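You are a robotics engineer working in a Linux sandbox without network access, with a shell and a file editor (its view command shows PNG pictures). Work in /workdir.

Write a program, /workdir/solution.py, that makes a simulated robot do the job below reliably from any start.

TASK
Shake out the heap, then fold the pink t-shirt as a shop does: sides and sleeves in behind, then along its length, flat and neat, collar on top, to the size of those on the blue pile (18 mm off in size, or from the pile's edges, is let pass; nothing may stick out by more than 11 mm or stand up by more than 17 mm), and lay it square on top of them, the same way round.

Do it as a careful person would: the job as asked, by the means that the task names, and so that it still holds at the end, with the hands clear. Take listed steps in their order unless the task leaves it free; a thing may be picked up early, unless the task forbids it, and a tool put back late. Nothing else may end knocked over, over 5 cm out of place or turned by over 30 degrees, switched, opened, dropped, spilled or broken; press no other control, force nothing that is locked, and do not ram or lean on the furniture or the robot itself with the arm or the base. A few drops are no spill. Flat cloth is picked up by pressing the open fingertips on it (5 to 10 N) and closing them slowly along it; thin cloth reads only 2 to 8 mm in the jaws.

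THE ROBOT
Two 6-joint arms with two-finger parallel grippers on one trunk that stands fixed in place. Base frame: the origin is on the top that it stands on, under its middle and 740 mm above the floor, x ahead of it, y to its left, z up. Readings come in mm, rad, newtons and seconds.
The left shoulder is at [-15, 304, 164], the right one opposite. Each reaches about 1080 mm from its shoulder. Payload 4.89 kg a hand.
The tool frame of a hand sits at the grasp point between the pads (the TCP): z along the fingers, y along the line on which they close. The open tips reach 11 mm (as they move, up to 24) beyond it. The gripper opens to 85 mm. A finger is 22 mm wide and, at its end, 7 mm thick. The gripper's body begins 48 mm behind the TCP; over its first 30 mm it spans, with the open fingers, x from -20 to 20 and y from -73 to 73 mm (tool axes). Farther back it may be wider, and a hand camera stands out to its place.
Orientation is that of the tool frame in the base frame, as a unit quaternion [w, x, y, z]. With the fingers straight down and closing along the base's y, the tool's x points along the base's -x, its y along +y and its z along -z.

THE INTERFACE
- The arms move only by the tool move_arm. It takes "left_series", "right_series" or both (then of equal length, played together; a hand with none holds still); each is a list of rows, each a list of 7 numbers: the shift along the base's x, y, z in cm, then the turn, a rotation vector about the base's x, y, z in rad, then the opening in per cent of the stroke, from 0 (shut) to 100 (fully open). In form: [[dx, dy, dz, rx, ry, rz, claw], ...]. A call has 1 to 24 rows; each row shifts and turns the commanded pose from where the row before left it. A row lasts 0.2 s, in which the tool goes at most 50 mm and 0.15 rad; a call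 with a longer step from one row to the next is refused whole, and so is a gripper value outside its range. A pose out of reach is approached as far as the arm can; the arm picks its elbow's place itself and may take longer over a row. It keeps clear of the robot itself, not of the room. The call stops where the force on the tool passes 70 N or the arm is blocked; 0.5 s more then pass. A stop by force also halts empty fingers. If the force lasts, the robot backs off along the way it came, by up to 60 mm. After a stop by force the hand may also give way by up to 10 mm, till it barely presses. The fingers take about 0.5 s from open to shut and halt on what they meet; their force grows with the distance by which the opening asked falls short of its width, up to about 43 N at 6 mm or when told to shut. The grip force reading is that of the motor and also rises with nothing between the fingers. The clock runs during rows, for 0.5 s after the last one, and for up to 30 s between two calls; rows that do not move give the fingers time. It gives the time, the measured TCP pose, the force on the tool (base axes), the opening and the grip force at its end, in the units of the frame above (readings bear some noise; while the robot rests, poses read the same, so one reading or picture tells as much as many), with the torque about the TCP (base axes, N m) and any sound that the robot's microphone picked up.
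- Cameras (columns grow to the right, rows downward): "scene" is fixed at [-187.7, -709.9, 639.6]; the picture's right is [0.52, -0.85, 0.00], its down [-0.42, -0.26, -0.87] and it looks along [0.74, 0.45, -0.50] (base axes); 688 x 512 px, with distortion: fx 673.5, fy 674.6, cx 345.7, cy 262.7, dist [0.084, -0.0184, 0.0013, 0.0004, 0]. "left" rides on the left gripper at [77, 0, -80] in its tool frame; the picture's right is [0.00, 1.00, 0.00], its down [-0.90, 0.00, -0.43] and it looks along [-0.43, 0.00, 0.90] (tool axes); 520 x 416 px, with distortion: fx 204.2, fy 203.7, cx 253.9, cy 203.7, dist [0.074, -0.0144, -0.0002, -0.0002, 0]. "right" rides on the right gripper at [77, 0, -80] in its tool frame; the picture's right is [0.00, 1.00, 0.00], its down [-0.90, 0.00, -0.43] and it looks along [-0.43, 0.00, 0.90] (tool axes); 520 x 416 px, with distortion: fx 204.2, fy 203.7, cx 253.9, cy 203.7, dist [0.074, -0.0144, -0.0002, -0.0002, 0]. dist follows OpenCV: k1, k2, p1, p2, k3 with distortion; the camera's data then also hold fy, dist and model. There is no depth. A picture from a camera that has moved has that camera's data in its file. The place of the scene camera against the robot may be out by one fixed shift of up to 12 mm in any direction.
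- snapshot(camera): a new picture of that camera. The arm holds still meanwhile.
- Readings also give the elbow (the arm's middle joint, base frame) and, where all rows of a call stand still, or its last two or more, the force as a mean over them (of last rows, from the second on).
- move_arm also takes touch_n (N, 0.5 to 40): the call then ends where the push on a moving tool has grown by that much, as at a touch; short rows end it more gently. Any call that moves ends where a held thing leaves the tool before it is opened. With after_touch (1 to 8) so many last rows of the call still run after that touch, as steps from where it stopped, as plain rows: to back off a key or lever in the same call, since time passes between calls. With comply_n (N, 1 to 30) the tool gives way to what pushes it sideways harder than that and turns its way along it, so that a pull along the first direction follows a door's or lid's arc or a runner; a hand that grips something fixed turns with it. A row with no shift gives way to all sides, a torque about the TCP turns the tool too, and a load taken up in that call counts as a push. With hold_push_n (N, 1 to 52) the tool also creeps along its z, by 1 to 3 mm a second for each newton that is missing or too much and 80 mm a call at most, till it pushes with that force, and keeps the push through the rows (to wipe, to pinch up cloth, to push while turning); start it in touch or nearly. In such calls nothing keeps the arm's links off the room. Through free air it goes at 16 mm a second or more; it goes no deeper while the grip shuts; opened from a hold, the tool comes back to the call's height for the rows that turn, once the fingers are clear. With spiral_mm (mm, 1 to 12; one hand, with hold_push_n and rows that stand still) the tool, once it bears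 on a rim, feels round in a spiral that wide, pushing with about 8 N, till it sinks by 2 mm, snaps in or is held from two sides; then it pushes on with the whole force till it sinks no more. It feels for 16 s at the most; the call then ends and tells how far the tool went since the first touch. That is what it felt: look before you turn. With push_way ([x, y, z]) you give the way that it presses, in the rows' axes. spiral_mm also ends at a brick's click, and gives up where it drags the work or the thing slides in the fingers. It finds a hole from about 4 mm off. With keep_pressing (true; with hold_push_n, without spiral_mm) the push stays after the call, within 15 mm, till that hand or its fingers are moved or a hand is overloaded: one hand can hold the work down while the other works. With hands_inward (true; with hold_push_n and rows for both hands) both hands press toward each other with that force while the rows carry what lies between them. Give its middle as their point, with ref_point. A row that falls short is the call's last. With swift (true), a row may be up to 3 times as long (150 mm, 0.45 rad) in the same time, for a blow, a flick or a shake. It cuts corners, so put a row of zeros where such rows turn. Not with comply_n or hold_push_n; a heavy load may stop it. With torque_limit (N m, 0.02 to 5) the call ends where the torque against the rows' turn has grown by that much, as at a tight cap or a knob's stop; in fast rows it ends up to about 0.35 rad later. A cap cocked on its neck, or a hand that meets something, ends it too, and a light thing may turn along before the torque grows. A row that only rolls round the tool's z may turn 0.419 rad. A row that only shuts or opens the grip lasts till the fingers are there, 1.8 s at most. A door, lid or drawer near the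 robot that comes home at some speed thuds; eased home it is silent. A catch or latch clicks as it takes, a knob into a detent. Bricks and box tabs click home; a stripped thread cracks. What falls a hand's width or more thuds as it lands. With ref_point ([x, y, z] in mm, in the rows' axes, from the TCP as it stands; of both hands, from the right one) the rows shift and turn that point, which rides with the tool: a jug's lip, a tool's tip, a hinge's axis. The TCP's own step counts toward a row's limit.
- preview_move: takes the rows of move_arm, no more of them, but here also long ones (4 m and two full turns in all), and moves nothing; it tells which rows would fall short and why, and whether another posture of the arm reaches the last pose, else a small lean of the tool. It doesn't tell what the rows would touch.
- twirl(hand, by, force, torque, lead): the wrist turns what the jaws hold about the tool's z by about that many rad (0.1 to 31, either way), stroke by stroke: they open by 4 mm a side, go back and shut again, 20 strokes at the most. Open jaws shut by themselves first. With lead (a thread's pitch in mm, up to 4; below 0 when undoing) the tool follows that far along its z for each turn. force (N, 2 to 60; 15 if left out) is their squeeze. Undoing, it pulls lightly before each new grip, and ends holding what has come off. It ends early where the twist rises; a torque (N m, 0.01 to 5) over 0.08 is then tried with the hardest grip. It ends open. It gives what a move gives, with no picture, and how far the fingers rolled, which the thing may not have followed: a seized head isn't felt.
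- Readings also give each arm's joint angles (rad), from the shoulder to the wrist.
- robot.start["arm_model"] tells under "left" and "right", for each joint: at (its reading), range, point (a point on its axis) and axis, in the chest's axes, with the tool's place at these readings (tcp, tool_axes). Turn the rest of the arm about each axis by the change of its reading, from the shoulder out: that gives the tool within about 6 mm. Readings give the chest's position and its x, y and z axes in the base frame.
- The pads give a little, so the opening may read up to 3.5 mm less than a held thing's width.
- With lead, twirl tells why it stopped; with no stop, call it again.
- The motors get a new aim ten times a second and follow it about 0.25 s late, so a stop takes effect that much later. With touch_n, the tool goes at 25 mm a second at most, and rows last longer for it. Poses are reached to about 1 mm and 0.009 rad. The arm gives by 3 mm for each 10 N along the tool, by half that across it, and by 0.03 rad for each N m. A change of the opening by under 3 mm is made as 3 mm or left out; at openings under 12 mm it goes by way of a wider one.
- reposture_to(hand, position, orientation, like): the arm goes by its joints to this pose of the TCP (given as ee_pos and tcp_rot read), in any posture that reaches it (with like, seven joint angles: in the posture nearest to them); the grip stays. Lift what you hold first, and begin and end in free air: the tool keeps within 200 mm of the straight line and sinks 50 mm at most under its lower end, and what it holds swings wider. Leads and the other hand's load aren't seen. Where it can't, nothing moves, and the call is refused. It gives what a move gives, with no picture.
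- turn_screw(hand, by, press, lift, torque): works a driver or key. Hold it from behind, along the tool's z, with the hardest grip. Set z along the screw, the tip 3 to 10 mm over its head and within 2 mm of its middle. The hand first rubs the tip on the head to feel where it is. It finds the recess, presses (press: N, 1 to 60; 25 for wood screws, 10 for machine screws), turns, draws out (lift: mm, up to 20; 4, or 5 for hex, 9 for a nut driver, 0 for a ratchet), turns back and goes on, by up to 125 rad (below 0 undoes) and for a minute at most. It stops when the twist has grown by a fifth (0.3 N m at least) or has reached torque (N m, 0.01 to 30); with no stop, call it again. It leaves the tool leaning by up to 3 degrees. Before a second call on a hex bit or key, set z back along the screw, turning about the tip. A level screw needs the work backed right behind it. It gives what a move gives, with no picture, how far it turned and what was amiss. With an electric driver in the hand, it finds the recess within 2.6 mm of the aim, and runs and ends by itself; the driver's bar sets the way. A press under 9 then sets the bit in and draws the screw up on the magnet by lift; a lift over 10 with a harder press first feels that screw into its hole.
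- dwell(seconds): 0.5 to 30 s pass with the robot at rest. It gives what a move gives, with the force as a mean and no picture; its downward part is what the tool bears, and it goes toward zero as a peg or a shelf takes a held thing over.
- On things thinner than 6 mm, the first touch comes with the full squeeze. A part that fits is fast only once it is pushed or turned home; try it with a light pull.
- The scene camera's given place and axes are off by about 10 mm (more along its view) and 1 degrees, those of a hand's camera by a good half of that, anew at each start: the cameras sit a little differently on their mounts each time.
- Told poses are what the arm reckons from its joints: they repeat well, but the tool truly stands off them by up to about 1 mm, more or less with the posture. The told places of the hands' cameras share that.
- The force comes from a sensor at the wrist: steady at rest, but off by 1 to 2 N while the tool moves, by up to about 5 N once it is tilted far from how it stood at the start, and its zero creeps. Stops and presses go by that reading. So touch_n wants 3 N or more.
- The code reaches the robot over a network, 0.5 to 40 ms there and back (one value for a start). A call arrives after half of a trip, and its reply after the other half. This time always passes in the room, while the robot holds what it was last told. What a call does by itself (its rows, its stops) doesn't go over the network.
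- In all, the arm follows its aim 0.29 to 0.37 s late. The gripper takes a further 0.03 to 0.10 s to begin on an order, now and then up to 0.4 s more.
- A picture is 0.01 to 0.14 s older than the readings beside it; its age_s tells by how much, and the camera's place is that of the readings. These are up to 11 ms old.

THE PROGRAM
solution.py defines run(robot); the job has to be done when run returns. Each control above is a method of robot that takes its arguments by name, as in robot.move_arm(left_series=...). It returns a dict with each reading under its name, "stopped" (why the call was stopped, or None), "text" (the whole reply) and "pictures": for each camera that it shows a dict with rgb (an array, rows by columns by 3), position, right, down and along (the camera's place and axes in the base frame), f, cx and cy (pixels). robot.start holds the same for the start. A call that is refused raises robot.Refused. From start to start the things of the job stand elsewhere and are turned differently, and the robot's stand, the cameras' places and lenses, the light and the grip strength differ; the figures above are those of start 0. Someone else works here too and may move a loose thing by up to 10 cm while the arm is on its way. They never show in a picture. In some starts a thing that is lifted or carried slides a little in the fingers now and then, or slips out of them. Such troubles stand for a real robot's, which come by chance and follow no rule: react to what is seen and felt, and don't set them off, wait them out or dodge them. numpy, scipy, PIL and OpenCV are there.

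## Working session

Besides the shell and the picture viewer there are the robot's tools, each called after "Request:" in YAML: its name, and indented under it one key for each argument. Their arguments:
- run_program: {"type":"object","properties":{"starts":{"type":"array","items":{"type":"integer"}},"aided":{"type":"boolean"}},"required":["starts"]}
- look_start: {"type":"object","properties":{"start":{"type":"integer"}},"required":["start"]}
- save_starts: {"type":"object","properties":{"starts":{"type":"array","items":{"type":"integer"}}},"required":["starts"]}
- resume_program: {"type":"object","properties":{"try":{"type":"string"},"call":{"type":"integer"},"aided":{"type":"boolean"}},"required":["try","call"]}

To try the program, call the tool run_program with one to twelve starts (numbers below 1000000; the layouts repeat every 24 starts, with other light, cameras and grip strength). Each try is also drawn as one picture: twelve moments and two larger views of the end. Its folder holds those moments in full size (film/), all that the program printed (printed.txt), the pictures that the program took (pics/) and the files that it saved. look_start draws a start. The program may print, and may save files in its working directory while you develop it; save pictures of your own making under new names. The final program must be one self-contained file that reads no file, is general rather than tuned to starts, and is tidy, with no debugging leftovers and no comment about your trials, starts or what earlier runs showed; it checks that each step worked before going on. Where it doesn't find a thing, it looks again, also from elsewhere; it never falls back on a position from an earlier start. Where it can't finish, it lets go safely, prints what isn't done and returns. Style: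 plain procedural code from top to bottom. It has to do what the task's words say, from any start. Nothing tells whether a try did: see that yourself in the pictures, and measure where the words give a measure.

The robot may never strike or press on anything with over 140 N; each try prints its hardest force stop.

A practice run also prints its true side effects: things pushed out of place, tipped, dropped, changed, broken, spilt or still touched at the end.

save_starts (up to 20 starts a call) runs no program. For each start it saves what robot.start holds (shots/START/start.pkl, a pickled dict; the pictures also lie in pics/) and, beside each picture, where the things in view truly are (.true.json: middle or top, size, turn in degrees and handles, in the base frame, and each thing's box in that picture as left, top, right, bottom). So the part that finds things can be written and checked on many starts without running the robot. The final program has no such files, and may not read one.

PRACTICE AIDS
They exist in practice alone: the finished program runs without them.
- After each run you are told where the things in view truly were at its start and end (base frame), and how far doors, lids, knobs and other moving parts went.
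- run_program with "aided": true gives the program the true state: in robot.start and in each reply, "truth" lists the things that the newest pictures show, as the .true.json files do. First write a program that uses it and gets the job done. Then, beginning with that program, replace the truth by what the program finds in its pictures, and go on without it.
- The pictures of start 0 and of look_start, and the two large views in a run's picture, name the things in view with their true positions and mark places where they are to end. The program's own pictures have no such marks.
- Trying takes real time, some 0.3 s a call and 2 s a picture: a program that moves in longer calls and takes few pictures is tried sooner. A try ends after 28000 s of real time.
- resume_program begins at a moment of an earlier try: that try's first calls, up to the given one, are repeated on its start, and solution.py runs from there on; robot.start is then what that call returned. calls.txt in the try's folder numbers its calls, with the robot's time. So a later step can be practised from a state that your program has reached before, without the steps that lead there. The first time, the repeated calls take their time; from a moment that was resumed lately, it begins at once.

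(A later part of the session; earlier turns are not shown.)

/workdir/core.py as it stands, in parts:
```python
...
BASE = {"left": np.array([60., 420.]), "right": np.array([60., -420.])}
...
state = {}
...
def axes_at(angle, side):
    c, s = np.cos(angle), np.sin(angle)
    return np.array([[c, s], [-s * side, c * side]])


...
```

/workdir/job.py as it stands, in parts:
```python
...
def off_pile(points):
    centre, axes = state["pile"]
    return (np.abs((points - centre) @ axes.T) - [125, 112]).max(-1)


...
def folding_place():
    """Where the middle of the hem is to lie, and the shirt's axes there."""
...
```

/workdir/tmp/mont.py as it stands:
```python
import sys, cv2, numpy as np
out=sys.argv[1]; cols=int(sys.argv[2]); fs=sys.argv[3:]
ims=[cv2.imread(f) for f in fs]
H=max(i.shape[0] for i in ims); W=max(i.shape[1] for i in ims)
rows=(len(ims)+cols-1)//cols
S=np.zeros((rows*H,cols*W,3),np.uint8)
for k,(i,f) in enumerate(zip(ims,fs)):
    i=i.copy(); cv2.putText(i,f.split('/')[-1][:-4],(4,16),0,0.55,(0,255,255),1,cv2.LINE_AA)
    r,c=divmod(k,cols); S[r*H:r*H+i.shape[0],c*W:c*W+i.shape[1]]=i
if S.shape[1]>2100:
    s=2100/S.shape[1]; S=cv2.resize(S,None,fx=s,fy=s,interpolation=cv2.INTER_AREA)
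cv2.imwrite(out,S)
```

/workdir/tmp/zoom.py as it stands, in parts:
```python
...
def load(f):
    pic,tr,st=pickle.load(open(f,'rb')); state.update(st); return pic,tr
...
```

```bash
cd /workdir; for d in runs/0{39,40,41,42,43,44,45,46,47,48,49,50}_start*; do echo "== $d"; grep -v "^\s*$" $d/printed.txt | cut -c1-190 | head -70; done | head -420
```

```text
== runs/039_start11
202 hang 185 sides [-108.4  108.4] {'left': np.float64(234.90496084489104), 'right': np.float64(244.1981234283305)}
216   beyond left [186, 0, 0, 0]
216   beyond right [130, 0, 0, 0]
222 lay leans 0.15
True
   top 88.0
240 result low [16.1 -1.7] high [6.5 8.4] size [232.3 220.1] angle -4.3 out 2.4
245 pats 9
261.4 ['left hand out of reach, approached as far as the arm can: row 2 (row 2: the arm would meet the other arm; short by 56.0 mm and 0.122 rad)']
   top 87.0
261 result low [ 7.2 -3.6] high [4.9 6.5] size [231.  218.5] angle -6.6 out 8.9
== runs/040_start11
start 11 [185. 197.] -20
u -120
0.6 ['Lb27', 'Lb7', '.', '.', '.']
0.8 ['Lb26', 'Lb3', '.', '.', '.']
1.0 ['Lb30', 'Lb3', '.', '.', '.']
1.2 ['Lb36', 'Lb11', '.', '.', '.']
u -105
0.6 ['Lb15', '.', '.', '.', '.']
0.8 ['Lb9', '.', '.', '.', '.']
1.0 ['Lb8', '.', '.', '.', '.']
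1.2 ['Lb15', '.', '.', '.', '.']
park [330, 780, 380, 0.7] [47.1, 361.0, 585.0]
across [0, 0] ['Ro59', 'Ro43', 'Ro13', '.', '.', '.']
across [0, 0.25] ['Ro33', 'Ro20', 'Ro38', '.', '.', 'Rb8']
across [0, 0.5] ['Ro46', 'Ro39', 'Ro8', '.', 'Rb56', 'Rb59']
across [-0.25, 0] ['Ro58', 'Ro37', 'Ro45', '.', '.', '.']
across [-0.5, 0] ['Ro56', 'Ro30', 'Ro4', '.', '.', '.']
along [0, 0] ['Ro103', 'Ro82', 'Ro44', '.', '.', '.']
along [0, 0.25] ['Ro65', 'Ro52', 'Ro21', '.', '.', 'Rb9']
along [0, 0.5] ['.', '.', '.', '.', 'Rb56', 'Rb61']
along [-0.25, 0] ['Ro97', 'Ro71', 'Ro22', '.', '.', '.']
along [-0.5, 0] ['Ro90', 'Ro58', 'Ro5', '.', '.', '.']
park [60, 800, 380, 1.4] [114.0, 297.9, 567.9]
across [0, 0] ['Ro12', '.', '.', '.', '.', '.']
across [0, 0.25] ['.', '.', '.', '.', '.', 'Rb8']
across [0, 0.5] ['.', '.', '.', '.', 'Rb56', 'Rb59']
across [-0.25, 0] ['.', '.', '.', '.', '.', '.']
across [-0.5, 0] ['.', '.', '.', '.', '.', '.']
along [0, 0] ['Ro58', '.', '.', '.', '.', '.']
along [0, 0.25] ['.', '.', '.', '.', '.', 'Rb9']
along [0, 0.5] ['.', '.', '.', '.', 'Rb56', 'Rb61']
along [-0.25, 0] ['.', '.', '.', '.', '.', '.']
along [-0.5, 0] ['.', '.', '.', '.', '.', '.']
== runs/040_start16
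start 16 [ 73. 204.] 9
u -120
0.6 ['Lb80', 'Lb80', 'Lb80', 'Lb80', 'Lb81']
0.8 ['Lb78', 'Lb78', 'Lb78', 'Lb79', 'Lb79']
1.0 ['Lb77', 'Lb77', 'Lb77', 'Lb77', 'Lb78']
1.2 ['Lb76', 'Lb76', 'Lb76', 'Lb76', 'Lb77']
u -105
0.6 ['Lb145', 'Lb145', 'Lb145', 'Lb146', 'Lb73']
0.8 ['Lb142', 'Lb141', 'Lb142', 'Lb142', 'Lb72']
1.0 ['Lb139', 'Lb139', 'Lb139', 'Lb70', 'Lb71']
1.2 ['Lb69', 'Lb68', 'Lb69', 'Lb69', 'Lb70']
park [330, 780, 380, 0.7] [46.1, 362.0, 585.0]
across [0, 0] ['.', '.', 'Ro12', 'Ro9', '.', 'Rb32']
across [0, 0.25] ['.', '.', '.', 'Ro53', 'Rb40', 'Rb17']
across [0, 0.5] ['Rb54', 'Rb9', '.', 'Ro33', 'Rb29', 'Rb12']
across [-0.25, 0] ['.', '.', 'Ro56', 'Ro21', '.', '.']
across [-0.5, 0] ['.', 'Ro17', 'Ro22', 'Ro30', '.', '.']
along [0, 0] ['.', '.', 'Ro51', 'Ro73', '.', 'Rb32']
along [0, 0.25] ['.', '.', '.', 'Ro48', 'Rb47', 'Rb19']
along [0, 0.5] ['Rb70', 'Rb13', '.', 'Ro15', 'Rb40', 'Rb17']
along [-0.25, 0] ['.', '.', 'Ro39', 'Ro79', '.', '.']
along [-0.5, 0] ['.', 'Ro47', 'Ro62', 'Ro81', '.', '.']
park [60, 800, 380, 1.4] [111.0, 297.9, 568.0]
across [0, 0] ['.', '.', '.', '.', '.', 'Rb32']
across [0, 0.25] ['.', '.', '.', '.', 'Rb40', 'Rb17']
across [0, 0.5] ['Rb54', 'Rb9', '.', '.', 'Rb29', 'Rb12']
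across [-0.25, 0] ['.', '.', 'Ro50', '.', '.', '.']
across [-0.5, 0] ['.', '.', 'Ro61', '.', '.', '.']
along [0, 0] ['.', '.', '.', '.', '.', 'Rb32']
along [0, 0.25] ['.', '.', '.', '.', 'Rb47', 'Rb19']
along [0, 0.5] ['Rb70', 'Rb13', '.', '.', 'Rb40', 'Rb17']
along [-0.25, 0] ['.', '.', '.', '.', '.', '.']
along [-0.5, 0] ['.', '.', '.', '.', '.', '.']
== runs/040_start2
start 2 [196. 188.] -20
u -120
0.6 ['Lb16', '.', '.', '.', '.']
0.8 ['Lb12', '.', '.', '.', '.']
1.0 ['Lb12', '.', '.', '.', '.']
1.2 ['Lb21', '.', '.', '.', '.']
u -105
0.6 ['.', '.', '.', '.', '.']
0.8 ['.', '.', '.', '.', '.']
1.0 ['.', '.', '.', '.', '.']
1.2 ['.', '.', '.', '.', '.']
park [330, 780, 380, 0.7] [47.1, 360.7, 585.0]
across [0, 0] ['Ro50', 'Ro31', 'Ro45', '.', '.', '.']
across [0, 0.25] ['Ro23', 'Ro7', 'Ro22', '.', '.', '.']
across [0, 0.5] ['Ro34', 'Ro24', '.', '.', 'Rb19', 'Rb18']
across [-0.25, 0] ['Ro48', 'Ro24', 'Ro15', '.', '.', '.']
across [-0.5, 0] ['Ro44', 'Ro17', '.', '.', '.', '.']
along [0, 0] ['Ro94', 'Ro72', 'Ro31', '.', '.', '.']
along [0, 0.25] ['Ro54', 'Ro42', 'Ro8', '.', '.', '.']
along [0, 0.5] ['.', '.', '.', '.', 'Rb19', 'Rb18']
along [-0.25, 0] ['Ro87', 'Ro60', 'Ro6', '.', '.', '.']
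along [-0.5, 0] ['Ro78', 'Ro43', '.', '.', '.', '.']
park [60, 800, 380, 1.4] [113.8, 299.9, 568.0]
across [0, 0] ['.', '.', '.', '.', '.', '.']
across [0, 0.25] ['.', '.', '.', '.', '.', '.']
across [0, 0.5] ['.', '.', '.', '.', 'Rb19', 'Rb18']
across [-0.25, 0] ['.', '.', '.', '.', '.', '.']
across [-0.5, 0] ['.', '.', '.', '.', '.', '.']
along [0, 0] ['.', '.', '.', '.', '.', '.']
along [0, 0.25] ['.', '.', '.', '.', '.', '.']
along [0, 0.5] ['.', '.', '.', '.', 'Rb19', 'Rb18']
along [-0.25, 0] ['.', '.', '.', '.', '.', '.']
along [-0.5, 0] ['.', '.', '.', '.', '.', '.']
== runs/040_start22
start 22 [ 96. 204.] 3
u -120
0.6 ['Lb45', 'Lb38', 'Lb28', 'Lb9', 'Lb30']
0.8 ['Lb45', 'Lb40', 'Lb32', 'Lb21', 'Lb82']
1.0 ['Lb47', 'Lb42', 'Lb36', 'Lb28', 'Lb17']
1.2 ['Lb48', 'Lb44', 'Lb39', 'Lb33', 'Lb26']
u -105
0.6 ['Lb110', 'Lb103', 'Lb91', 'Lb67', 'Lb28']
0.8 ['Lb109', 'Lb103', 'Lb96', 'Lb83', 'Lb60']
1.0 ['Lb110', 'Lb104', 'Lb98', 'Lb20', 'Lb7']
1.2 ['Lb41', 'Lb37', 'Lb33', 'Lb26', 'Lb17']
park [330, 780, 380, 0.7] [45.9, 359.1, 584.0]
across [0, 0] ['.', '.', 'Ro19', 'Ro17', '.', 'Rb18']
across [0, 0.25] ['.', '.', '.', 'Ro55', 'Rb28', 'Rb12']
across [0, 0.5] ['Rb34', '.', '.', 'Ro30', 'Rb24', 'Rb8']
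across [-0.25, 0] ['.', 'Ro12', 'Ro51', 'Ro23', '.', '.']
across [-0.5, 0] ['Ro75', 'Ro7', 'Ro6', 'Ro26', '.', '.']
along [0, 0] ['.', '.', 'Ro4', 'Ro64', '.', 'Rb20']
along [0, 0.25] ['.', '.', '.', 'Ro38', 'Rb32', 'Rb15']
along [0, 0.5] ['Rb45', '.', '.', '.', 'Rb32', 'Rb17']
along [-0.25, 0] ['.', 'Ro35', 'Ro61', 'Ro64', '.', '.']
along [-0.5, 0] ['Ro20', 'Ro39', 'Ro72', 'Ro63', '.', '.']
park [60, 800, 380, 1.4] [113.9, 298.1, 568.1]
across [0, 0] ['.', '.', '.', '.', '.', 'Rb18']
across [0, 0.25] ['.', '.', '.', '.', 'Rb28', 'Rb12']
across [0, 0.5] ['Rb34', '.', '.', '.', 'Rb24', 'Rb8']
across [-0.25, 0] ['.', '.', '.', '.', '.', '.']
across [-0.5, 0] ['.', '.', '.', '.', '.', '.']
along [0, 0] ['.', '.', '.', '.', '.', 'Rb20']
along [0, 0.25] ['.', '.', '.', '.', 'Rb32', 'Rb15']
along [0, 0.5] ['Rb45', '.', '.', '.', 'Rb32', 'Rb17']
along [-0.25, 0] ['.', '.', '.', '.', '.', '.']
along [-0.5, 0] ['.', '.', '.', '.', '.', '.']
== runs/040_start23
start 23 [116. 202.] -5
u -120
0.6 ['Lb5', 'Lb71', 'Lb51', 'Lb9', 'Lb21']
0.8 ['Lb7', 'Lb76', 'Lb61', 'Lb43', 'Lb15']
1.0 ['Lb11', 'Lb79', 'Lb69', 'Lb56', 'Lb39']
1.2 ['Lb14', 'Lb7', 'Lb75', 'Lb65', 'Lb53']
u -105
0.6 ['Lb71', 'Lb56', 'Lb33', 'Lb31', 'Lb14']
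0.8 ['Lb72', 'Lb60', 'Lb46', 'Lb25', 'Lb33']
1.0 ['Lb74', 'Lb65', 'Lb55', 'Lb41', 'Lb22']
1.2 ['Lb9', 'Lb70', 'Lb60', 'Lb50', 'Lb38']
park [330, 780, 380, 0.7] [45.8, 360.8, 585.0]
across [0, 0] ['Ro10', 'Ro19', 'Ro60', 'Ro9', '.', 'Rb8']
across [0, 0.25] ['.', '.', 'Ro32', 'Ro36', 'Rb16', 'Rb14']
across [0, 0.5] ['Rb45', '.', '.', 'Ro6', 'Rb24', 'Rb10']
across [-0.25, 0] ['Ro23', 'Ro40', 'Ro12', 'Ro5', '.', '.']
across [-0.5, 0] ['Ro62', 'Ro60', 'Ro20', 'Ro51', '.', '.']
along [0, 0] ['.', 'Ro56', 'Ro59', 'Ro49', '.', 'Rb8']
along [0, 0.25] ['.', '.', 'Ro14', 'Ro21', 'Rb17', 'Rb15']
along [0, 0.5] ['Rb43', '.', '.', '.', 'Rb32', 'Rb22']
along [-0.25, 0] ['Ro61', 'Ro39', 'Ro62', 'Ro40', '.', '.']
along [-0.5, 0] ['Ro25', 'Ro71', 'Ro62', 'Ro19', '.', '.']
park [60, 800, 380, 1.4] [114.0, 299.1, 567.9]
across [0, 0] ['Ro25', 'Ro49', '.', '.', '.', 'Rb8']
across [0, 0.25] ['.', '.', '.', '.', 'Rb16', 'Rb14']
across [0, 0.5] ['Rb45', '.', '.', '.', 'Rb24', 'Rb10']
across [-0.25, 0] ['Ro50', 'Ro38', '.', '.', '.', '.']
across [-0.5, 0] ['Ro60', '.', '.', '.', '.', '.']
along [0, 0] ['.', '.', '.', '.', '.', 'Rb8']
along [0, 0.25] ['.', '.', '.', '.', 'Rb17', 'Rb15']
along [0, 0.5] ['Rb43', '.', '.', '.', 'Rb32', 'Rb22']
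along [-0.25, 0] ['.', '.', '.', '.', '.', '.']
along [-0.5, 0] ['.', '.', '.', '.', '.', '.']
== runs/040_start3
start 3 [122. 183.] -2
u -120
0.6 ['Lb78', 'Lb59', 'Lb24', 'Lb21', 'Lb93']
0.8 ['Lb81', 'Lb66', 'Lb47', 'Lb15', 'Lb20']
1.0 ['Lb6', 'Lb72', 'Lb58', 'Lb39', 'Lb11']
1.2 ['Lb10', 'Lb77', 'Lb66', 'Lb52', 'Lb35']
u -105
0.6 ['Lb64', 'Lb44', 'Lb36', 'Lb15', '.']
0.8 ['Lb66', 'Lb52', 'Lb31', 'Lb35', 'Lb9']
1.0 ['Lb70', 'Lb58', 'Lb43', 'Lb23', 'Lb32']
1.2 ['Lb4', 'Lb64', 'Lb53', 'Lb39', 'Lb20']
park [330, 780, 380, 0.7] [46.8, 361.0, 584.9]
across [0, 0] ['.', '.', 'Ro33', 'Ro42', '.', 'Rb54']
across [0, 0.25] ['.', '.', '.', 'Ro16', 'Rb9', 'Rb43']
across [0, 0.5] ['Rb19', '.', '.', '.', 'Rb9', 'Rb56']
across [-0.25, 0] ['.', '.', 'Ro49', 'Ro38', '.', '.']
across [-0.5, 0] ['.', 'Ro60', 'Ro58', 'Ro28', '.', '.']
along [0, 0] ['.', '.', 'Ro33', 'Ro33', '.', 'Rb54']
along [0, 0.25] ['.', '.', '.', '.', 'Rb10', 'Rb57']
along [0, 0.5] ['Rb25', '.', '.', '.', 'Rb13', 'Rb4']
along [-0.25, 0] ['.', '.', 'Ro40', 'Ro24', '.', '.']
along [-0.5, 0] ['.', 'Ro36', 'Ro41', '.', '.', '.']
park [60, 800, 380, 1.4] [113.9, 298.1, 568.0]
across [0, 0] ['.', '.', '.', '.', '.', 'Rb50']
across [0, 0.25] ['.', '.', '.', '.', 'Rb9', 'Rb39']
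across [0, 0.5] ['Rb18', '.', '.', '.', 'Rb9', 'Rb58']
across [-0.25, 0] ['.', '.', '.', '.', '.', '.']
across [-0.5, 0] ['.', '.', '.', '.', '.', '.']
along [0, 0] ['.', '.', '.', '.', '.', 'Rb51']
along [0, 0.25] ['.', '.', '.', '.', 'Rb10', 'Rb58']
along [0, 0.5] ['Rb24', '.', '.', '.', 'Rb11', 'Rb61']
along [-0.25, 0] ['.', '.', '.', '.', '.', '.']
along [-0.5, 0] ['.', '.', '.', '.', '.', '.']
== runs/040_start6
start 6 [219. 204.] 29
u -120
0.6 ['Lb65', 'Lb27', 'Lb98', 'Lb54', '.']
0.8 ['Lb76', 'Lb53', 'Lb26', 'Lb93', '.']
1.0 ['Lb5', 'Lb67', 'Lb43', 'Lb24', 'Lb70']
1.2 ['Lb12', 'Lb77', 'Lb62', 'Lb37', 'Lb20']
u -105
0.6 ['Lb53', 'Lb28', 'Lb90', 'Lb39', '.']
0.8 ['Lb64', 'Lb40', 'Lb26', 'Lb83', '.']
1.0 ['Lb70', 'Lb55', 'Lb32', 'Lb23', '.']
1.2 ['Lb7', 'Lb64', 'Lb50', 'Lb24', 'Lb18']
park [330, 780, 380, 0.7] [46.1, 361.0, 585.1]
across [0, 0] ['.', '.', 'Ro67', 'Ro75', '.', '.']
across [0, 0.25] ['.', '.', 'Ro47', 'Ro52', '.', '.']
across [0, 0.5] ['.', '.', 'Ro17', 'Ro25', '.', '.']
across [-0.25, 0] ['.', 'Ro36', 'Ro76', 'Ro73', '.', '.']
across [-0.5, 0] ['Ro42', 'Ro64', 'Ro84', 'Ro69', '.', '.']
along [0, 0] ['.', '.', 'Ro62', 'Ro64', '.', '.']
along [0, 0.25] ['.', '.', 'Ro33', 'Ro36', '.', '.']
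along [0, 0.5] ['.', '.', '.', 'Ro55', '.', '.']
along [-0.25, 0] ['.', 'Ro52', 'Ro64', 'Ro53', '.', '.']
along [-0.5, 0] ['Ro35', 'Ro66', 'Ro66', 'Ro27', '.', '.']
park [60, 800, 380, 1.4] [115.0, 298.1, 567.9]
across [0, 0] ['.', '.', '.', '.', '.', '.']
across [0, 0.25] ['.', '.', '.', '.', '.', '.']
across [0, 0.5] ['.', '.', '.', '.', '.', '.']
across [-0.25, 0] ['.', '.', '.', '.', '.', '.']
across [-0.5, 0] ['.', '.', '.', '.', '.', '.']
along [0, 0] ['.', '.', '.', '.', '.', '.']
along [0, 0.25] ['.', '.', '.', '.', '.', '.']
along [0, 0.5] ['.', '.', '.', '.', '.', '.']
along [-0.25, 0] ['.', '.', '.', '.', '.', '.']
along [-0.5, 0] ['.', '.', '.', '.', '.', '.']
== runs/040_start9
start 9 [ 98. 199.] 13
u -120
0.6 ['Lb71', 'Lb70', 'Lb66', 'Lb63', 'Lb52']
0.8 ['Lb71', 'Lb68', 'Lb66', 'Lb64', 'Lb57']
1.0 ['Lb70', 'Lb68', 'Lb67', 'Lb64', 'Lb61']
1.2 ['Lb70', 'Lb69', 'Lb67', 'Lb66', 'Lb63']
u -105
0.6 ['Lb138', 'Lb134', 'Lb132', 'Lb126', 'Lb35']
0.8 ['Lb134', 'Lb133', 'Lb130', 'Lb126', 'Lb48']
1.0 ['Lb132', 'Lb130', 'Lb129', 'Lb57', 'Lb53']
1.2 ['Lb63', 'Lb61', 'Lb60', 'Lb58', 'Lb55']
park [330, 780, 380, 0.7] [45.9, 360.8, 585.2]
across [0, 0] ['.', '.', 'Ro5', 'Ro15', '.', 'Rb60']
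across [0, 0.25] ['.', '.', '.', 'Ro59', 'Rb12', '.']
across [0, 0.5] ['Rb29', 'Rb5', '.', 'Ro38', 'Rb50', 'Rb47']
across [-0.25, 0] ['.', '.', 'Ro55', 'Ro24', '.', '.']
across [-0.5, 0] ['.', 'Ro12', 'Ro13', 'Ro32', '.', '.']
along [0, 0] ['.', '.', '.', 'Ro74', '.', 'Rb59']
along [0, 0.25] ['.', '.', '.', 'Ro49', 'Rb14', '.']
along [0, 0.5] ['Rb38', 'Rb4', '.', 'Ro19', 'Rb50', 'Rb4']
along [-0.25, 0] ['.', '.', 'Ro42', 'Ro77', '.', '.']
along [-0.5, 0] ['.', 'Ro46', 'Ro70', 'Ro79', '.', '.']
park [60, 800, 380, 1.4] [113.0, 298.1, 568.0]
across [0, 0] ['.', '.', '.', '.', '.', 'Rb60']
across [0, 0.25] ['.', '.', '.', '.', 'Rb12', '.']
across [0, 0.5] ['Rb29', 'Rb5', '.', '.', 'Rb50', 'Rb47']
across [-0.25, 0] ['.', '.', '.', '.', '.', '.']
across [-0.5, 0] ['.', '.', '.', '.', '.', '.']
along [0, 0] ['.', '.', '.', '.', '.', 'Rb59']
along [0, 0.25] ['.', '.', '.', '.', 'Rb14', '.']
along [0, 0.5] ['Rb38', 'Rb4', '.', '.', 'Rb50', 'Rb4']
along [-0.25, 0] ['.', '.', '.', '.', '.', '.']
along [-0.5, 0] ['.', '.', '.', '.', '.', '.']
== runs/041_start11
True
227 fold at 20.34830109276083 1.015082554571194
229.5 ['right hand out of reach, approached as far as the arm can: row 7 (row 7: the arm would meet the other arm; short by 7.0 mm and 0.157 rad)']
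230.4 ['right hand out of reach, approached as far as the arm can: row 1 (row 1: the arm would meet the other arm; short by 16.0 mm and 0.262 rad)']
False
   top 70.0
233 low [143.9  -1.2] high [124.5   0.1] size [223.6 216.5] angle -1.3
237 pats 11
   top 69.0
258 low [145.4  -3.1] high [126.4  -0.8] size [224.  217.8] angle -0.9
== runs/042_start11
True
225.6 ['left hand out of reach, approached as far as the arm can: row 22 (row 22: joint 6 at its end (1 is at the shoulder); short by 5.0 mm and 0.175 rad)']
[138.0, 303.1, 565.1]
228 fold at 21.032199214094913 1.3570316152382347
231.2 ['right hand out of reach, approached as far as the arm can: row 14 (row 14: joint 6 at its end (1 is at the shoulder); short by 11.0 mm and 0.314 rad)']
232.1 ['right hand out of reach, approached as far as the arm can: row 1 (row 1: joint 6 at its end (1 is at the shoulder); short by 22.0 mm and 0.087 rad)']
False
   top 72.0
236 low [144.7  -1.4] high [129.1  -0.1] size [228.4 216.2] angle -0.6
240 pats 11
   top 71.0
260 low [146.3  -3.1] high [131.   -0.1] size [229.1 217. ] angle 1.6
== runs/043_start11
True
[154.0, 340.1, 571.0]
225 fold at 21.371582566277457 -1.529288999814007
True
   top 77.0
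238 low [ -2.6 -13.2] high [5.8 1.1] size [252.2 229.1] angle -0.2
242 pats 11
   top 73.0
263 low [  3.8 -17.5] high [7.8 1.4] size [245.7 234.2] angle -2.8
== runs/044_start0
start 0 [201. 184.] 13
-97 [(0, 0.2, 0, 0), (0, 0.2, 0, 0.2), (0, 0.2, -0.25, 0), (-0.25, 0.2, 0, 0), (0.25, 0.2, 0, 0), (0, 0.2, 0.3, 0)]
== runs/044_start1
start 1 [205. 218.] -15
-97 [(-0.25, 0.4, 0, 0), (-0.25, 0.7, 0, 0), (-0.25, 0.55, 0, 0.2), (0, 0.7, 0.3, 0.4)]
== runs/044_start11
start 11 [185. 197.] -20
-97 [(-0.25, 0.7, 0, 0), (0.25, 0.55, 0, 0.2), (0, 0.55, 0.3, 0.2), (0, 0.55, 0.6, 0), (0, 0.55, 0.3, 0.4), (-0.25, 0.7, 0.3, 0)]
== runs/044_start16
start 16 [ 73. 204.] 9
-97 [(0, 0.4, -0.25, 0), (0, 0.4, 0.3, 0), (-0.25, 0.2, 0.3, 0), (-0.25, 0.4, 0.3, 0), (-0.25, 0.7, 0, 0), (0, 0.4, 0.6, 0)]
== runs/044_start17
start 17 [159. 204.] 21
-97 [(-0.25, 0.2, 0, 0), (0, 0.4, 0, 0.2), (-0.25, 0.2, 0, 0.2), (0, 0.4, 0.3, 0), (-0.25, 0.2, 0.3, 0), (0, 0.4, 0, 0.4)]
== runs/044_start2
start 2 [196. 188.] -20
-97 [(0, 0.4, 0, 0.2), (0, 0.4, 0.3, 0), (0.25, 0.4, 0, 0.2), (0, 0.4, 0.3, 0.2), (0, 0.4, 0.6, 0), (0, 0.55, -0.25, 0.2)]
== runs/044_start22
start 22 [ 96. 204.] 3
-97 [(-0.25, 0.4, 0.3, 0), (-0.25, 0.7, 0, 0), (0, 0.55, 0.3, 0.2), (0, 0.55, 0.6, 0), (-0.25, 0.4, 0.3, 0.2), (-0.25, 0.4, 0.6, 0)]
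== runs/044_start23
start 23 [116. 202.] -5
-97 [(0, 0.4, 0.3, 0), (0, 0.4, 0.3, 0.2), (-0.25, 0.4, 0.3, 0), (-0.25, 0.7, 0, 0), (0, 0.4, 0.6, 0), (0, 0.55, 0.3, 0.2)]
== runs/044_start3
start 3 [122. 183.] -2
-97 [(0, 0.4, 0.3, 0), (-0.25, 0.2, 0.3, 0), (-0.25, 0.55, 0, 0), (0, 0.4, 0.3, 0.2), (-0.25, 0.2, 0.3, 0.2), (-0.25, 0.4, 0.3, 0)]
== runs/044_start6
start 6 [219. 204.] 29
-97 [(0, 0.2, 0, 0), (-0.25, 0, 0, 0), (0, 0.2, 0, 0.2), (0, 0.2, -0.25, 0), (-0.25, 0.2, 0, 0), (0, 0.2, 0.3, 0)]
== runs/044_start8
start 8 [166. 174.] 0
-97 [(0, 0.2, 0, 0), (0, 0.2, 0, 0.2), (-0.25, 0.2, 0, 0), (0, 0.2, 0.3, 0), (0, 0.4, 0, 0.2), (-0.25, 0.2, 0, 0.2)]
== runs/044_start9
start 9 [ 98. 199.] 13
-97 [(0, 0.4, 0, 0.2), (0, 0.4, -0.25, 0), (-0.25, 0.2, 0, 0.2), (0, 0.4, 0.3, 0), (-0.25, 0.2, 0.3, 0), (0, 0.4, 0, 0.4)]
== runs/045_start1
start 1 [205. 218.] -15
. every row is in reach
Lb5 left hand would fall short: row 5, 6, 7, 8 (row 5: the arm would meet the robot's body; short by 5.0 mm and 0.0 rad; another posture of the arm reaches the last pose)
-88 (80, -80)
   (0, 0) LRbo4 LRbo4 LRo2  LRo2  LRo2  | LRbo4 LRo1  LRo1  LRo2  LRo1 
   (0, 0.2) Lb4   Lb4   Lb6   Lb6   LRo2  | Lb4   Lb5   Lb6   LRo2  LRo2 
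   (0.3, 0) Lb4   Lb4   Lb6   Lb6   .     | Lb4   Lb5   Lb6   LRo2  LRo2 
   (0.3, 0.2) Lb4   Lb4   Lb6   Lb6   .     | Lb4   Lb5   Lb6   .     .    
   (0.3, 0.4) Lb5   Lb5   Lb6   Lb6   .     | Lb5   Lb6   Lb7   .     .    
   (0.6, 0.2) Lb5   Lb5   Lb6   Lb6   .     | Lb5   Lb6   Lb7   .     .    
-88 (62, -80)
   (0, 0) Lb4   LRbo5 LRo2  LRo2  LRo1  | Lb4   LRo1  LRo1  LRo2  LRo1 
   (0, 0.2) Lb4   Lb5   Lb6   LRo2  LRo2  | Lb4   Lb5   LRo5  LRo2  LRo2 
   (0.3, 0) Lb4   Lb5   Lb6   .     .     | Lb4   Lb5   .     LRo2  LRo2 
   (0.3, 0.2) Lb4   Lb5   Lb6   .     .     | Lb4   Lb5   .     .     LRo2 
   (0.3, 0.4) Lb5   Lb6   Lb6   .     .     | Lb5   Lb6   .     .     .    
   (0.6, 0.2) Lb5   Lb6   Lb6   .     .     | Lb5   Lb6   .     .     .    
== runs/045_start11
start 11 [185. 197.] -20
-88 (80, -80)
   (0, 0) Lb4   LRbo5 LRo2  LRo2  LRo2  | Lb4   LRo1  LRo1  LRo2  LRo1 
   (0, 0.2) Lb4   Lb5   Lb6   .     LRo2  | Lb4   Lb5   .     LRo2  LRo2 
   (0.3, 0) Lb4   Lb5   Lb6   .     .     | Lb4   Lb5   .     LRo2  LRo2 
   (0.3, 0.2) Lb4   Lb5   Lb6   .     .     | Lb4   Lb5   .     .     .    
   (0.3, 0.4) Lb5   Lb6   Lb6   .     .     | Lb5   Lb6   .     .     .    
   (0.6, 0.2) Lb5   Lb6   Lb6   .     .     | Lb5   Lb6   .     .     .    
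-88 (62, -80)
   (0, 0) Lb4   LRbo5 LRo2  LRo2  LRo1  | Lb5   LRo1  LRo1  LRo2  LRo1 
   (0, 0.2) Lb4   Lb5   .     LRo2  LRo2  | Lb5   Lb6   LRo4  LRo2  LRo2 
   (0.3, 0) Lb4   Lb5   .     .     .     | Lb5   Lb6   .     LRo2  LRo2 
   (0.3, 0.2) Lb4   Lb5   .     .     .     | Lb5   Lb6   .     .     LRo2 
   (0.3, 0.4) Lb5   Lb6   .     .     .     | Lb6   Lb7   .     .     .    
   (0.6, 0.2) Lb5   Lb6   .     .     .     | Lb6   Lb7   .     .     .    
== runs/045_start16
start 16 [ 73. 204.] 9
-88 (80, -80)
   (0, 0) LRb4  Rb5   LRo2  LRo2  LRo2  | LRb3  LRbo1 LRbo1 LRbo2 LRbo1
   (0, 0.2) LRb4  Rb5   Rb6   Rb6   LRo2  | LRb3  LRb4  Rb5   LRbo2 LRbo2
   (0.3, 0) Lb4   .     .     Lo7   LRo5  | Lb3   Lb4   .     LRo2  LRo2 
   (0.3, 0.2) Lb4   .     .     .     .     | Lb3   Lb4   .     .     .    
   (0.3, 0.4) Lb5   .     .     .     .     | Lb4   Lb5   .     .     .    
   (0.6, 0.2) Lb5   .     .     .     .     | Lb4   Lb5   .     .     .    
-88 (62, -80)
   (0, 0) Rb5   LRo1  LRo2  LRo2  LRbo1 | LRb4  LRbo1 LRbo1 LRbo2 LRbo1
   (0, 0.2) Rb5   Rb5   Rb6   LRo2  LRbo2 | LRb4  Rb5   LRbo5 LRbo2 LRbo2
   (0.3, 0) .     .     .     LRo5  LRo2  | Lb4   .     LRo1  LRo2  LRo2 
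   (0.3, 0.2) .     .     .     .     .     | Lb4   .     .     .     LRo2 
   (0.3, 0.4) .     .     .     .     .     | Lb5   .     .     .     .    
   (0.6, 0.2) .     .     .     .     .     | Lb5   .     .     .     .    
== runs/045_start22
start 22 [ 96. 204.] 3
-88 (80, -80)
   (0, 0) LRb4  LRb5  LRo3  LRo2  LRo2  | LRb3  LRbo1 LRbo1 LRbo2 LRbo1
   (0, 0.2) LRb4  LRb5  Rb6   Rb6   LRo2  | LRb3  LRb4  LRb5  LRbo2 LRbo2
   (0.3, 0) Lb4   Lb5   .     .     LRo6  | Lb3   Lb4   Lb5   LRo2  LRo2 
   (0.3, 0.2) Lb4   Lb5   .     .     .     | Lb3   Lb4   Lb5   .     .    
   (0.3, 0.4) Lb5   Lb6   .     .     .     | Lb4   Lb5   Lb6   .     .    
   (0.6, 0.2) Lb5   Lb6   .     .     .     | Lb4   Lb5   Lb6   .     .    
-88 (62, -80)
   (0, 0) Rb5   LRo2  .     LRo2  LRbo1 | LRb4  LRbo1 LRbo1 LRbo2 LRbo1
   (0, 0.2) Rb5   Rb5   Rb6   LRo2  LRbo2 | LRb4  LRb5  Rb5   LRbo2 LRbo2
   (0.3, 0) .     .     .     Lo7   LRo5  | Lb4   Lb5   LRo1  LRo2  LRo2 
   (0.3, 0.2) .     .     .     .     .     | Lb4   Lb5   .     .     LRo2 
   (0.3, 0.4) .     .     .     .     .     | Lb5   Lb6   .     .     .    
   (0.6, 0.2) .     .     .     .     .     | Lb5   Lb6   .     .     .    
```

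```bash
cd /workdir; for s in 1 3 14 22 16 6 17; do d=runs/050_start$s; echo "== $d"; grep -v "^\s*$" $d/printed.txt | grep -v "^[0-9.]* \['hardest press[^,]*, trunk or arm so far: [0-9]* N'\]" | grep -v "force on the tool changed" | grep -v " pile (" | cut -c1-170 | head -48; done
```

```text
== runs/050_start1
50 UNDONE shaking out the shirt
127 fit 0.77 collar side 0.98
137 span 453.5
146 fit 0.82 collar side 0.97
146   bow 2 corner [-12.3 294.3] sleeve [347.1 382.1] collar [475.7 113.6]
   truly front False
148   neckband 0.035
   top 26.0
164 strip [497.3 204.9] [-100.5 -102.4 -102.1 -101.5 -100.6  -99.1  -99.9 -102.4 -100.5] [196.5 197.9 199.1 200.5 201.1 201.5 199.9 201.4 196.6]
167 hem tilt 0
   top 45.0
194 packet [246.3 206.7] 0.91
194 pats 9
   top 35.0
212 packet [248.7 205. ] 0.92
226 lay leans 0.7000000000000001
232.0 ["stopped in row 9 (left hand): the arm was blocked (arm near the robot's body); the commanded pose is now the measured one"]
   top 83.0
239 result low [ -5.4 -13.5] high [ 6.3 21.6] size [248.2 250.2] angle 4.1 out 16.0 blue 0 band -0.015
239 pats 11
246.7 ['stopped in row 5 (right hand): the held thing left the tool; the commanded pose is now the measured one']
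   top 83.0
258 result low [ -6.5 -15.9] high [ 7.4 18.8] size [250.4 248.8] angle 4.6 out 16.7 blue 0 band -0.016
262 UNDONE laying it square and neat on the pile
Not done: laying it square and neat on the pile failed.
== runs/050_start3
84 fit 0.82 collar side -0.64
84 UNDONE shaking out the shirt
93 UNDONE shaking out the shirt
173 fit 0.54 collar side -0.99
173 UNDONE shaking out the shirt
254 fit 0.52 collar side -0.99
254 UNDONE shaking out the shirt
Not done: shaking out the shirt failed.
== runs/050_start14
83 fit 0.91 collar side 0.96
93 span 451.4
103 fit 0.95 collar side 0.98
103   bow 2 corner [-20.3 279.2] sleeve [340.1 379.4] collar [461.5 111.8]
   truly front True
105   neckband 0.234
120 span 458.8
130 fit 0.91 collar side 0.97
130   bow 1 corner [-12.  273.9] sleeve [346.  367.5] collar [473.5 103.5]
   truly front False
132   neckband 0.046
   top 29.0
147 strip [499.5 201.1] [ -98.8  -97.   -96.9  -97.6  -98.4 -100.  -100.2 -100.4 -100. ] [188.8 189.  191.4 194.6 197.1 200.4 199.2 199.2 199.9]
150 hem tilt -0.24
160 UNDONE folding it along its length
246 fit 0.75 collar side 0.97
262 span 460.0
272 fit 0.86 collar side 0.98
272   bow 1 corner [-20.  275.7] sleeve [336.8 374.1] collar [470.6 109.8]
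   truly front True
274   neckband 0.225
289 span 460.0
298 fit 0.82 collar side 0.97
298   bow 2 corner [-14.3 270.3] sleeve [348.6 360.9] collar [470.4 101.9]
   truly front False
300   neckband 0.041
   top 29.0
315 strip [489.1 197.8] [-91.4 -92.6 -93.8 -96.3 -98.1 -98.9 -96.8 -97.  -97.1] [181.  185.5 190.3 194.2 196.6 197.5 194.8 193.4 195.3]
317 hem tilt -0.24
   top 44.0
348 packet [248.3 202.4] 0.93
348 pats 9
356.2 ['stopped in row 4 (right hand): the held thing left the tool; the commanded pose is now the measured one']
   top 59.0
367 packet [240.3 202. ] 0.89
369.6 ['left hand out of reach, approached as far as the arm can: row 7 (row 7: the arm would meet the other arm; short by 23.0 mm and 0.244 rad)']
370.5 ['left hand out of reach, approached as far as the arm can: row 1 (row 1: the arm would meet the other arm; short by 26.0 mm and 0.14 rad)']
371.4 ['left hand out of reach, approached as far as the arm can: row 1 (row 1: the arm would meet the other arm; short by 16.0 mm and 0.07 rad)']
   top 59.0
376 packet [240.3 201.7] 0.89
378.0 ['left hand out of reach, approached as far as the arm can: row 7 (row 7: the arm would meet the other arm; short by 23.0 mm and 0.244 rad)']
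378.9 ['left hand out of reach, approached as far as the arm can: row 1 (row 1: the arm would meet the other arm; short by 26.0 mm and 0.14 rad)']
379.8 ['left hand out of reach, approached as far as the arm can: row 1 (row 1: the arm would meet the other arm; short by 18.0 mm and 0.087 rad)']
   top 59.0
384 packet [240.3 202.4] 0.89
386.3 ['left hand out of reach, approached as far as the arm can: row 7 (row 7: the arm would meet the other arm; short by 17.0 mm and 0.192 rad)']
387.2 ['left hand out of reach, approached as far as the arm can: row 1 (row 1: the arm would meet the other arm; short by 33.0 mm and 0.175 rad)']
388.1 ['left hand out of reach, approached as far as the arm can: row 1 (row 1: the arm would meet the other arm; short by 15.0 mm and 0.07 rad)']
== runs/050_start22
82 fit 0.91 collar side 0.94
92 span 452.8
101 fit 0.75 collar side 0.97
101   bow 2 corner [-25.6 270.3] sleeve [324.  364.1] collar [473.1 105. ]
   truly front True
103   neckband 0.234
118 span 460.0
127 fit 0.72 collar side 0.97
127   bow 1 corner [-11.2 264.7] sleeve [326.7 340.1] collar [474.   95.3]
   truly front False
129   neckband 0.044
   top 34.0
142 strip [491.3 194. ] [-96.7 -95.6 -92.5 -90.6 -91.4 -91.8 -94.1 -95.  -97. ] [189.1 192.2 188.4 187.6 188.3 188.3 187.9 187.9 188.3]
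145 hem tilt 0
166.2 ['right hand out of reach, approached as far as the arm can: row 11 (row 11: the arm would meet the other arm; short by 25.0 mm and 0.07 rad)']
170 UNDONE folding it along its length
255 fit 0.58 collar side 0.9
255 UNDONE shaking out the shirt
Not done: shaking out the shirt failed.
== runs/050_start16
78 fit 0.94 collar side 0.94
90 span 457.1
99 fit 0.94 collar side 0.98
99   bow 2 corner [-10.8 273.9] sleeve [330.9 374.3] collar [476.2 105.5]
   truly front True
101   neckband 0.224
116 span 460.0
125 fit 0.78 collar side 0.97
125   bow 2 corner [-19.  260.2] sleeve [340.7 355.1] collar [472.9  94.9]
   truly front False
127   neckband 0.041
   top 29.0
146 strip [495.6 204. ] [ -99.8 -100.1  -98.1  -97.3  -99.1 -100.1 -101.  -102.  -102. ] [184.9 191.1 192.5 194.6 198.4 200.9 201.8 202.5 202.5]
149 hem tilt 0
   top 40.0
180 packet [243.5 207.7] 0.93
199 lay leans 0.55
   top 76.0
213 result low [-2.6 -2. ] high [7.2 3.3] size [254.1 218.4] angle -2.4 out 3.3 blue 0 band 0.058
213 pats 12
227.6 ["right hand out of reach, approached as far as the arm can: row 15 (row 15: the arm would meet the robot's body; short by 6.0 mm and 0.017 rad)"]
   top 72.0
229 result low [-2.  -4.8] high [6.5 5.5] size [251.9 224.9] angle -0.6 out 6.6 blue 0 band 0.039
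229 UNDONE None
Done.
   side -112 [ -99. -101. -101. -102. -106. -109. -113. -114. -109.] ends [-123.9  118.2]
   side 112 [101. 104. 106. 107. 108. 110. 109. 108. 106.] ends [-120.1  121.1]
== runs/050_start6
79 fit 0.82 collar side 0.98
94 span 456.2
103 fit 0.92 collar side 0.98
103   bow 2 corner [-14.4 278.2] sleeve [344.5 376.4] collar [473.4 104.5]
   truly front True
105   neckband 0.163
121 span 459.20000000000005
130 fit 0.82 collar side 0.97
130   bow 1 corner [-15.3 269.4] sleeve [342.7 362.9] collar [471.9  95.6]
   truly front False
132   neckband 0.05
   top 26.0
147 strip [494.7 200.4] [ -97.4  -97.9  -97.4  -99.  -100.1 -100.1  -99.2 -100.2  -98.8] [191.7 194.6 195.5 198.5 199.9 200.  197.5 198.  197.1]
151 hem tilt -0.08
   top 34.0
180 packet [242.5 206.3] 0.94
180 pats 9
   top 30.0
198 packet [243.6 206.2] 0.93
213 lay leans 0.0
   top 77.0
226 result low [1.2 2. ] high [10.7 -0.2] size [252.7 212.5] angle 1.1 out 5.1 blue 0 band 0.027
226 pats 12
233.1 ['stopped in row 5 (right hand): the held thing left the tool; the commanded pose is now the measured one']
240.2 ['stopped in row 5 (right hand): the held thing left the tool; the commanded pose is now the measured one']
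   top 74.0
246 result low [-3.4  0.3] high [9.9 1. ] size [256.2 215.5] angle 1.1 out 6.5 blue 0 band 0.039
246 UNDONE None
Done.
   side -112 [-101. -100. -100. -102. -103. -105. -106. -106. -100.] ends [-121.   120.1]
   side 112 [ 95.  94.  97. 102. 103. 104. 104. 105. 104.] ends [-123.   124.3]
== runs/050_start17
83 fit 0.86 collar side 0.97
98 span 457.0
107 fit 0.82 collar side 0.98
107   bow 1 corner [-19.2 270.1] sleeve [342.6 372.9] collar [473.9 105.7]
   truly front True
109   neckband 0.221
125 span 460.0
134 fit 0.82 collar side 0.98
134   bow 2 corner [-18.5 265.2] sleeve [340.2 364.5] collar [472.   98.7]
   truly front False
135   neckband 0.044
   top 27.0
151 strip [498.  203.3] [ -96.   -98.5 -100.1 -101.6 -100.7 -100.8 -100.4 -100.6 -101.6] [190.2 196.  199.4 202.3 201.9 199.9 196.5 193.6 198.9]
155 hem tilt 0
   top 42.0
182 packet [243.6 208.2] 0.93
195 lay leans 0.30000000000000004
   top 78.0
209 result low [-3.8 -1.7] high [3.1 1.2] size [250.8 217.9] angle -0.0 out 4.8 blue 0 band 0.037
209 pats 12
215.8 ['stopped in row 5 (right hand): the held thing left the tool; the commanded pose is now the measured one']
   top 72.0
227 result low [-6.1 -3.5] high [2.6 4.2] size [252.6 222.8] angle -1.3 out 5.4 blue 0 band 0.038
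227 UNDONE None
Done.
   side -112 [ -97.  -98. -101. -103. -107. -110. -112. -111. -100.] ends [-128.3  112.9]
   side 112 [104. 105. 105. 105. 108. 108. 108. 110. 109.] ends [-126.9  120. ]
```

```bash
cd /workdir; cat > tmp/t_place.py <<'E'
import sys,pickle; sys.path.insert(0,'/workdir')
from job import *
P=pickle.load(open('tmp/piles.pkl','rb'))
for n in range(24):
    c,a=P[n]; state['pile']=(np.array(c[:2]),axes_at(a,1)); state['wall']=543 if n in(9,16,22,23) else 593 if n in(3,5,17,21) else 643
    o,ax=folding_place(); far=o+np.array([-8,70])@ax
    print(n,np.round(c[:2]),round(np.degrees(a)),state['wall'],o.round(),'reach',round(np.linalg.norm(far-BASE['left'])),'off',off_pile(o+np.array([[455,-85],[455,75]])@ax).round())
E
python3 tmp/t_place.py; ls runs/050_start14/*.png | head -40
```

```text
0 [201. 184.] 13 643 [ 384. -410.] reach 910 off [55. 51.]
1 [205. 218.] -15 643 [ 384. -405.] reach 905 off [88. 51.]
2 [196. 188.] -20 643 [ 384. -445.] reach 942 off [91. 73.]
3 [122. 183.] -2 593 [ 353. -425.] reach 911 off [75. 71.]
4 [213. 202.] 13 643 [ 384. -395.] reach 896 off [55. 51.]
5 [150. 204.] 3 593 [ 353. -395.] reach 883 off [67. 36.]
6 [219. 204.] 29 643 [ 384. -415.] reach 914 off [48. 88.]
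7 [201. 205.] -11 643 [ 384. -410.] reach 910 off [82. 45.]
8 [166. 174.] 0 643 [ 384. -430.] reach 928 off [72. 53.]
9 [ 98. 199.] 13 543 [ 322. -385.] reach 862 off [54. 51.]
10 [167. 199.] 11 643 [ 384. -390.] reach 892 off [58. 49.]
11 [185. 197.] -20 643 [ 384. -440.] reach 937 off [91. 85.]
12 [197. 170.] 12 643 [ 384. -425.] reach 923 off [58. 51.]
13 [178. 196.] 13 643 [ 384. -390.] reach 892 off [52. 49.]
14 [212.  79.] 10 643 [ 384. -470.] reach 964 off [11. -1.]
15 [205. 191.] 14 643 [ 384. -405.] reach 905 off [55. 54.]
16 [ 73. 204.] 9 543 [ 322. -380.] reach 857 off [59. 62.]
17 [159. 204.] 21 593 [ 353. -390.] reach 879 off [50. 69.]
18 [216. 155.] 18 643 [ 384. -445.] reach 942 off [51. 61.]
19 [189. 190.] -7 643 [ 384. -425.] reach 923 off [82. 48.]
20 [184. 205.] 10 643 [ 384. -385.] reach 887 off [56. 44.]
21 [150. 191.] -6 593 [ 353. -420.] reach 906 off [77. 53.]
22 [ 96. 204.] 3 543 [ 322. -395.] reach 871 off [69. 53.]
23 [116. 202.] -5 543 [ 322. -410.] reach 885 off [79. 53.]
runs/050_start14/c15_face.png
runs/050_start14/c17_face.png
runs/050_start14/c18_strip.png
runs/050_start14/c25_face.png
runs/050_start14/c27_face.png
runs/050_start14/c28_strip.png
runs/050_start14/c30_packet.png
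runs/050_start14/c32_packet.png
runs/050_start14/c34_packet.png
runs/050_start14/c36_packet.png
runs/050_start14/c37_side.png
runs/050_start14/film.png
runs/050_start14/o10_line.png
runs/050_start14/o11_line.png
runs/050_start14/o12_diag.png
runs/050_start14/o13_flat.png
runs/050_start14/o13_pick.png
runs/050_start14/o14_flat.png
runs/050_start14/o15_pick.png
runs/050_start14/o16_flat.png
runs/050_start14/o17_flap.png
runs/050_start14/o18_hem.png
runs/050_start14/o20_line.png
runs/050_start14/o21_line.png
runs/050_start14/o22_diag.png
runs/050_start14/o23_flat.png
runs/050_start14/o23_pick.png
runs/050_start14/o24_flat.png
runs/050_start14/o25_pick.png
runs/050_start14/o26_flat.png
runs/050_start14/o27_flap.png
runs/050_start14/o28_hem.png
```

```bash
cd /workdir; awk '/t=14[89]|t=15[0-9]|t=31[6-9]|t=32[0-9]/' runs/050_start14/log.txt | cut -c1-200; python3 tmp/mont.py tmp/m.png 2 runs/050_start14/c18_strip.png runs/050_start14/c28_strip.png runs/050_start14/c30_packet.png runs/050_start14/c32_packet.png
```

```text
[3851s t=149.7] L[ 406 -130  223] F[0.3 0.  0.3] w44.4 g0.0 R[ 350 -664  194] F[1.  0.2 0.4] w44.4 g0.1 
[3855s t=151.5] L[ 436 -455   52] F[-0.1  0.1  0.3] w44.4 g0.1 R[ 350 -664  193] F[ 0.7 -0.9  0.5] w44.4 g0.1 
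[3873s t=152.6] L[ 436 -455   30] F[-0.1  1.2  5.3] w44.8 g0.6 R[ 350 -664  194] F[ 1.  -1.1  0.1] w44.4 g0.0 
[5953s t=317.4] L[ 375 -137  221] F[ 0.7 -0.3  0. ] w44.4 g0.2 R[ 349 -666  192] F[-0.2  0.3  0.8] w44.4 g0.0 
[5956s t=319.1] L[ 405 -463   51] F[0.1 0.  0.3] w44.4 g0.0 R[ 349 -667  192] F[0.  0.2 0.1] w44.4 g0.0 
[5961s t=320.2] L[ 405 -463   30] F[-0.3  1.3  6.4] w44.8 g0.6 R[ 349 -667  192] F[-0.1  0.2 -0.1] w44.4 g0.1 
[6008s t=327.6] L[ 399 -436   31] F[ 1.3  0.1 -0.1] w4.8 g3.1 R[ 349 -666  192] F[-0.2  0.7 -0.2] w44.4 g0.0 
[6018s t=329.1] L[ 399 -435   32] F[1.5 0.1 0. ] w4.8 g3.2 R[ 270 -497   50] F[ 1.  -1.2  0.1] w44.4 g0.0 
```

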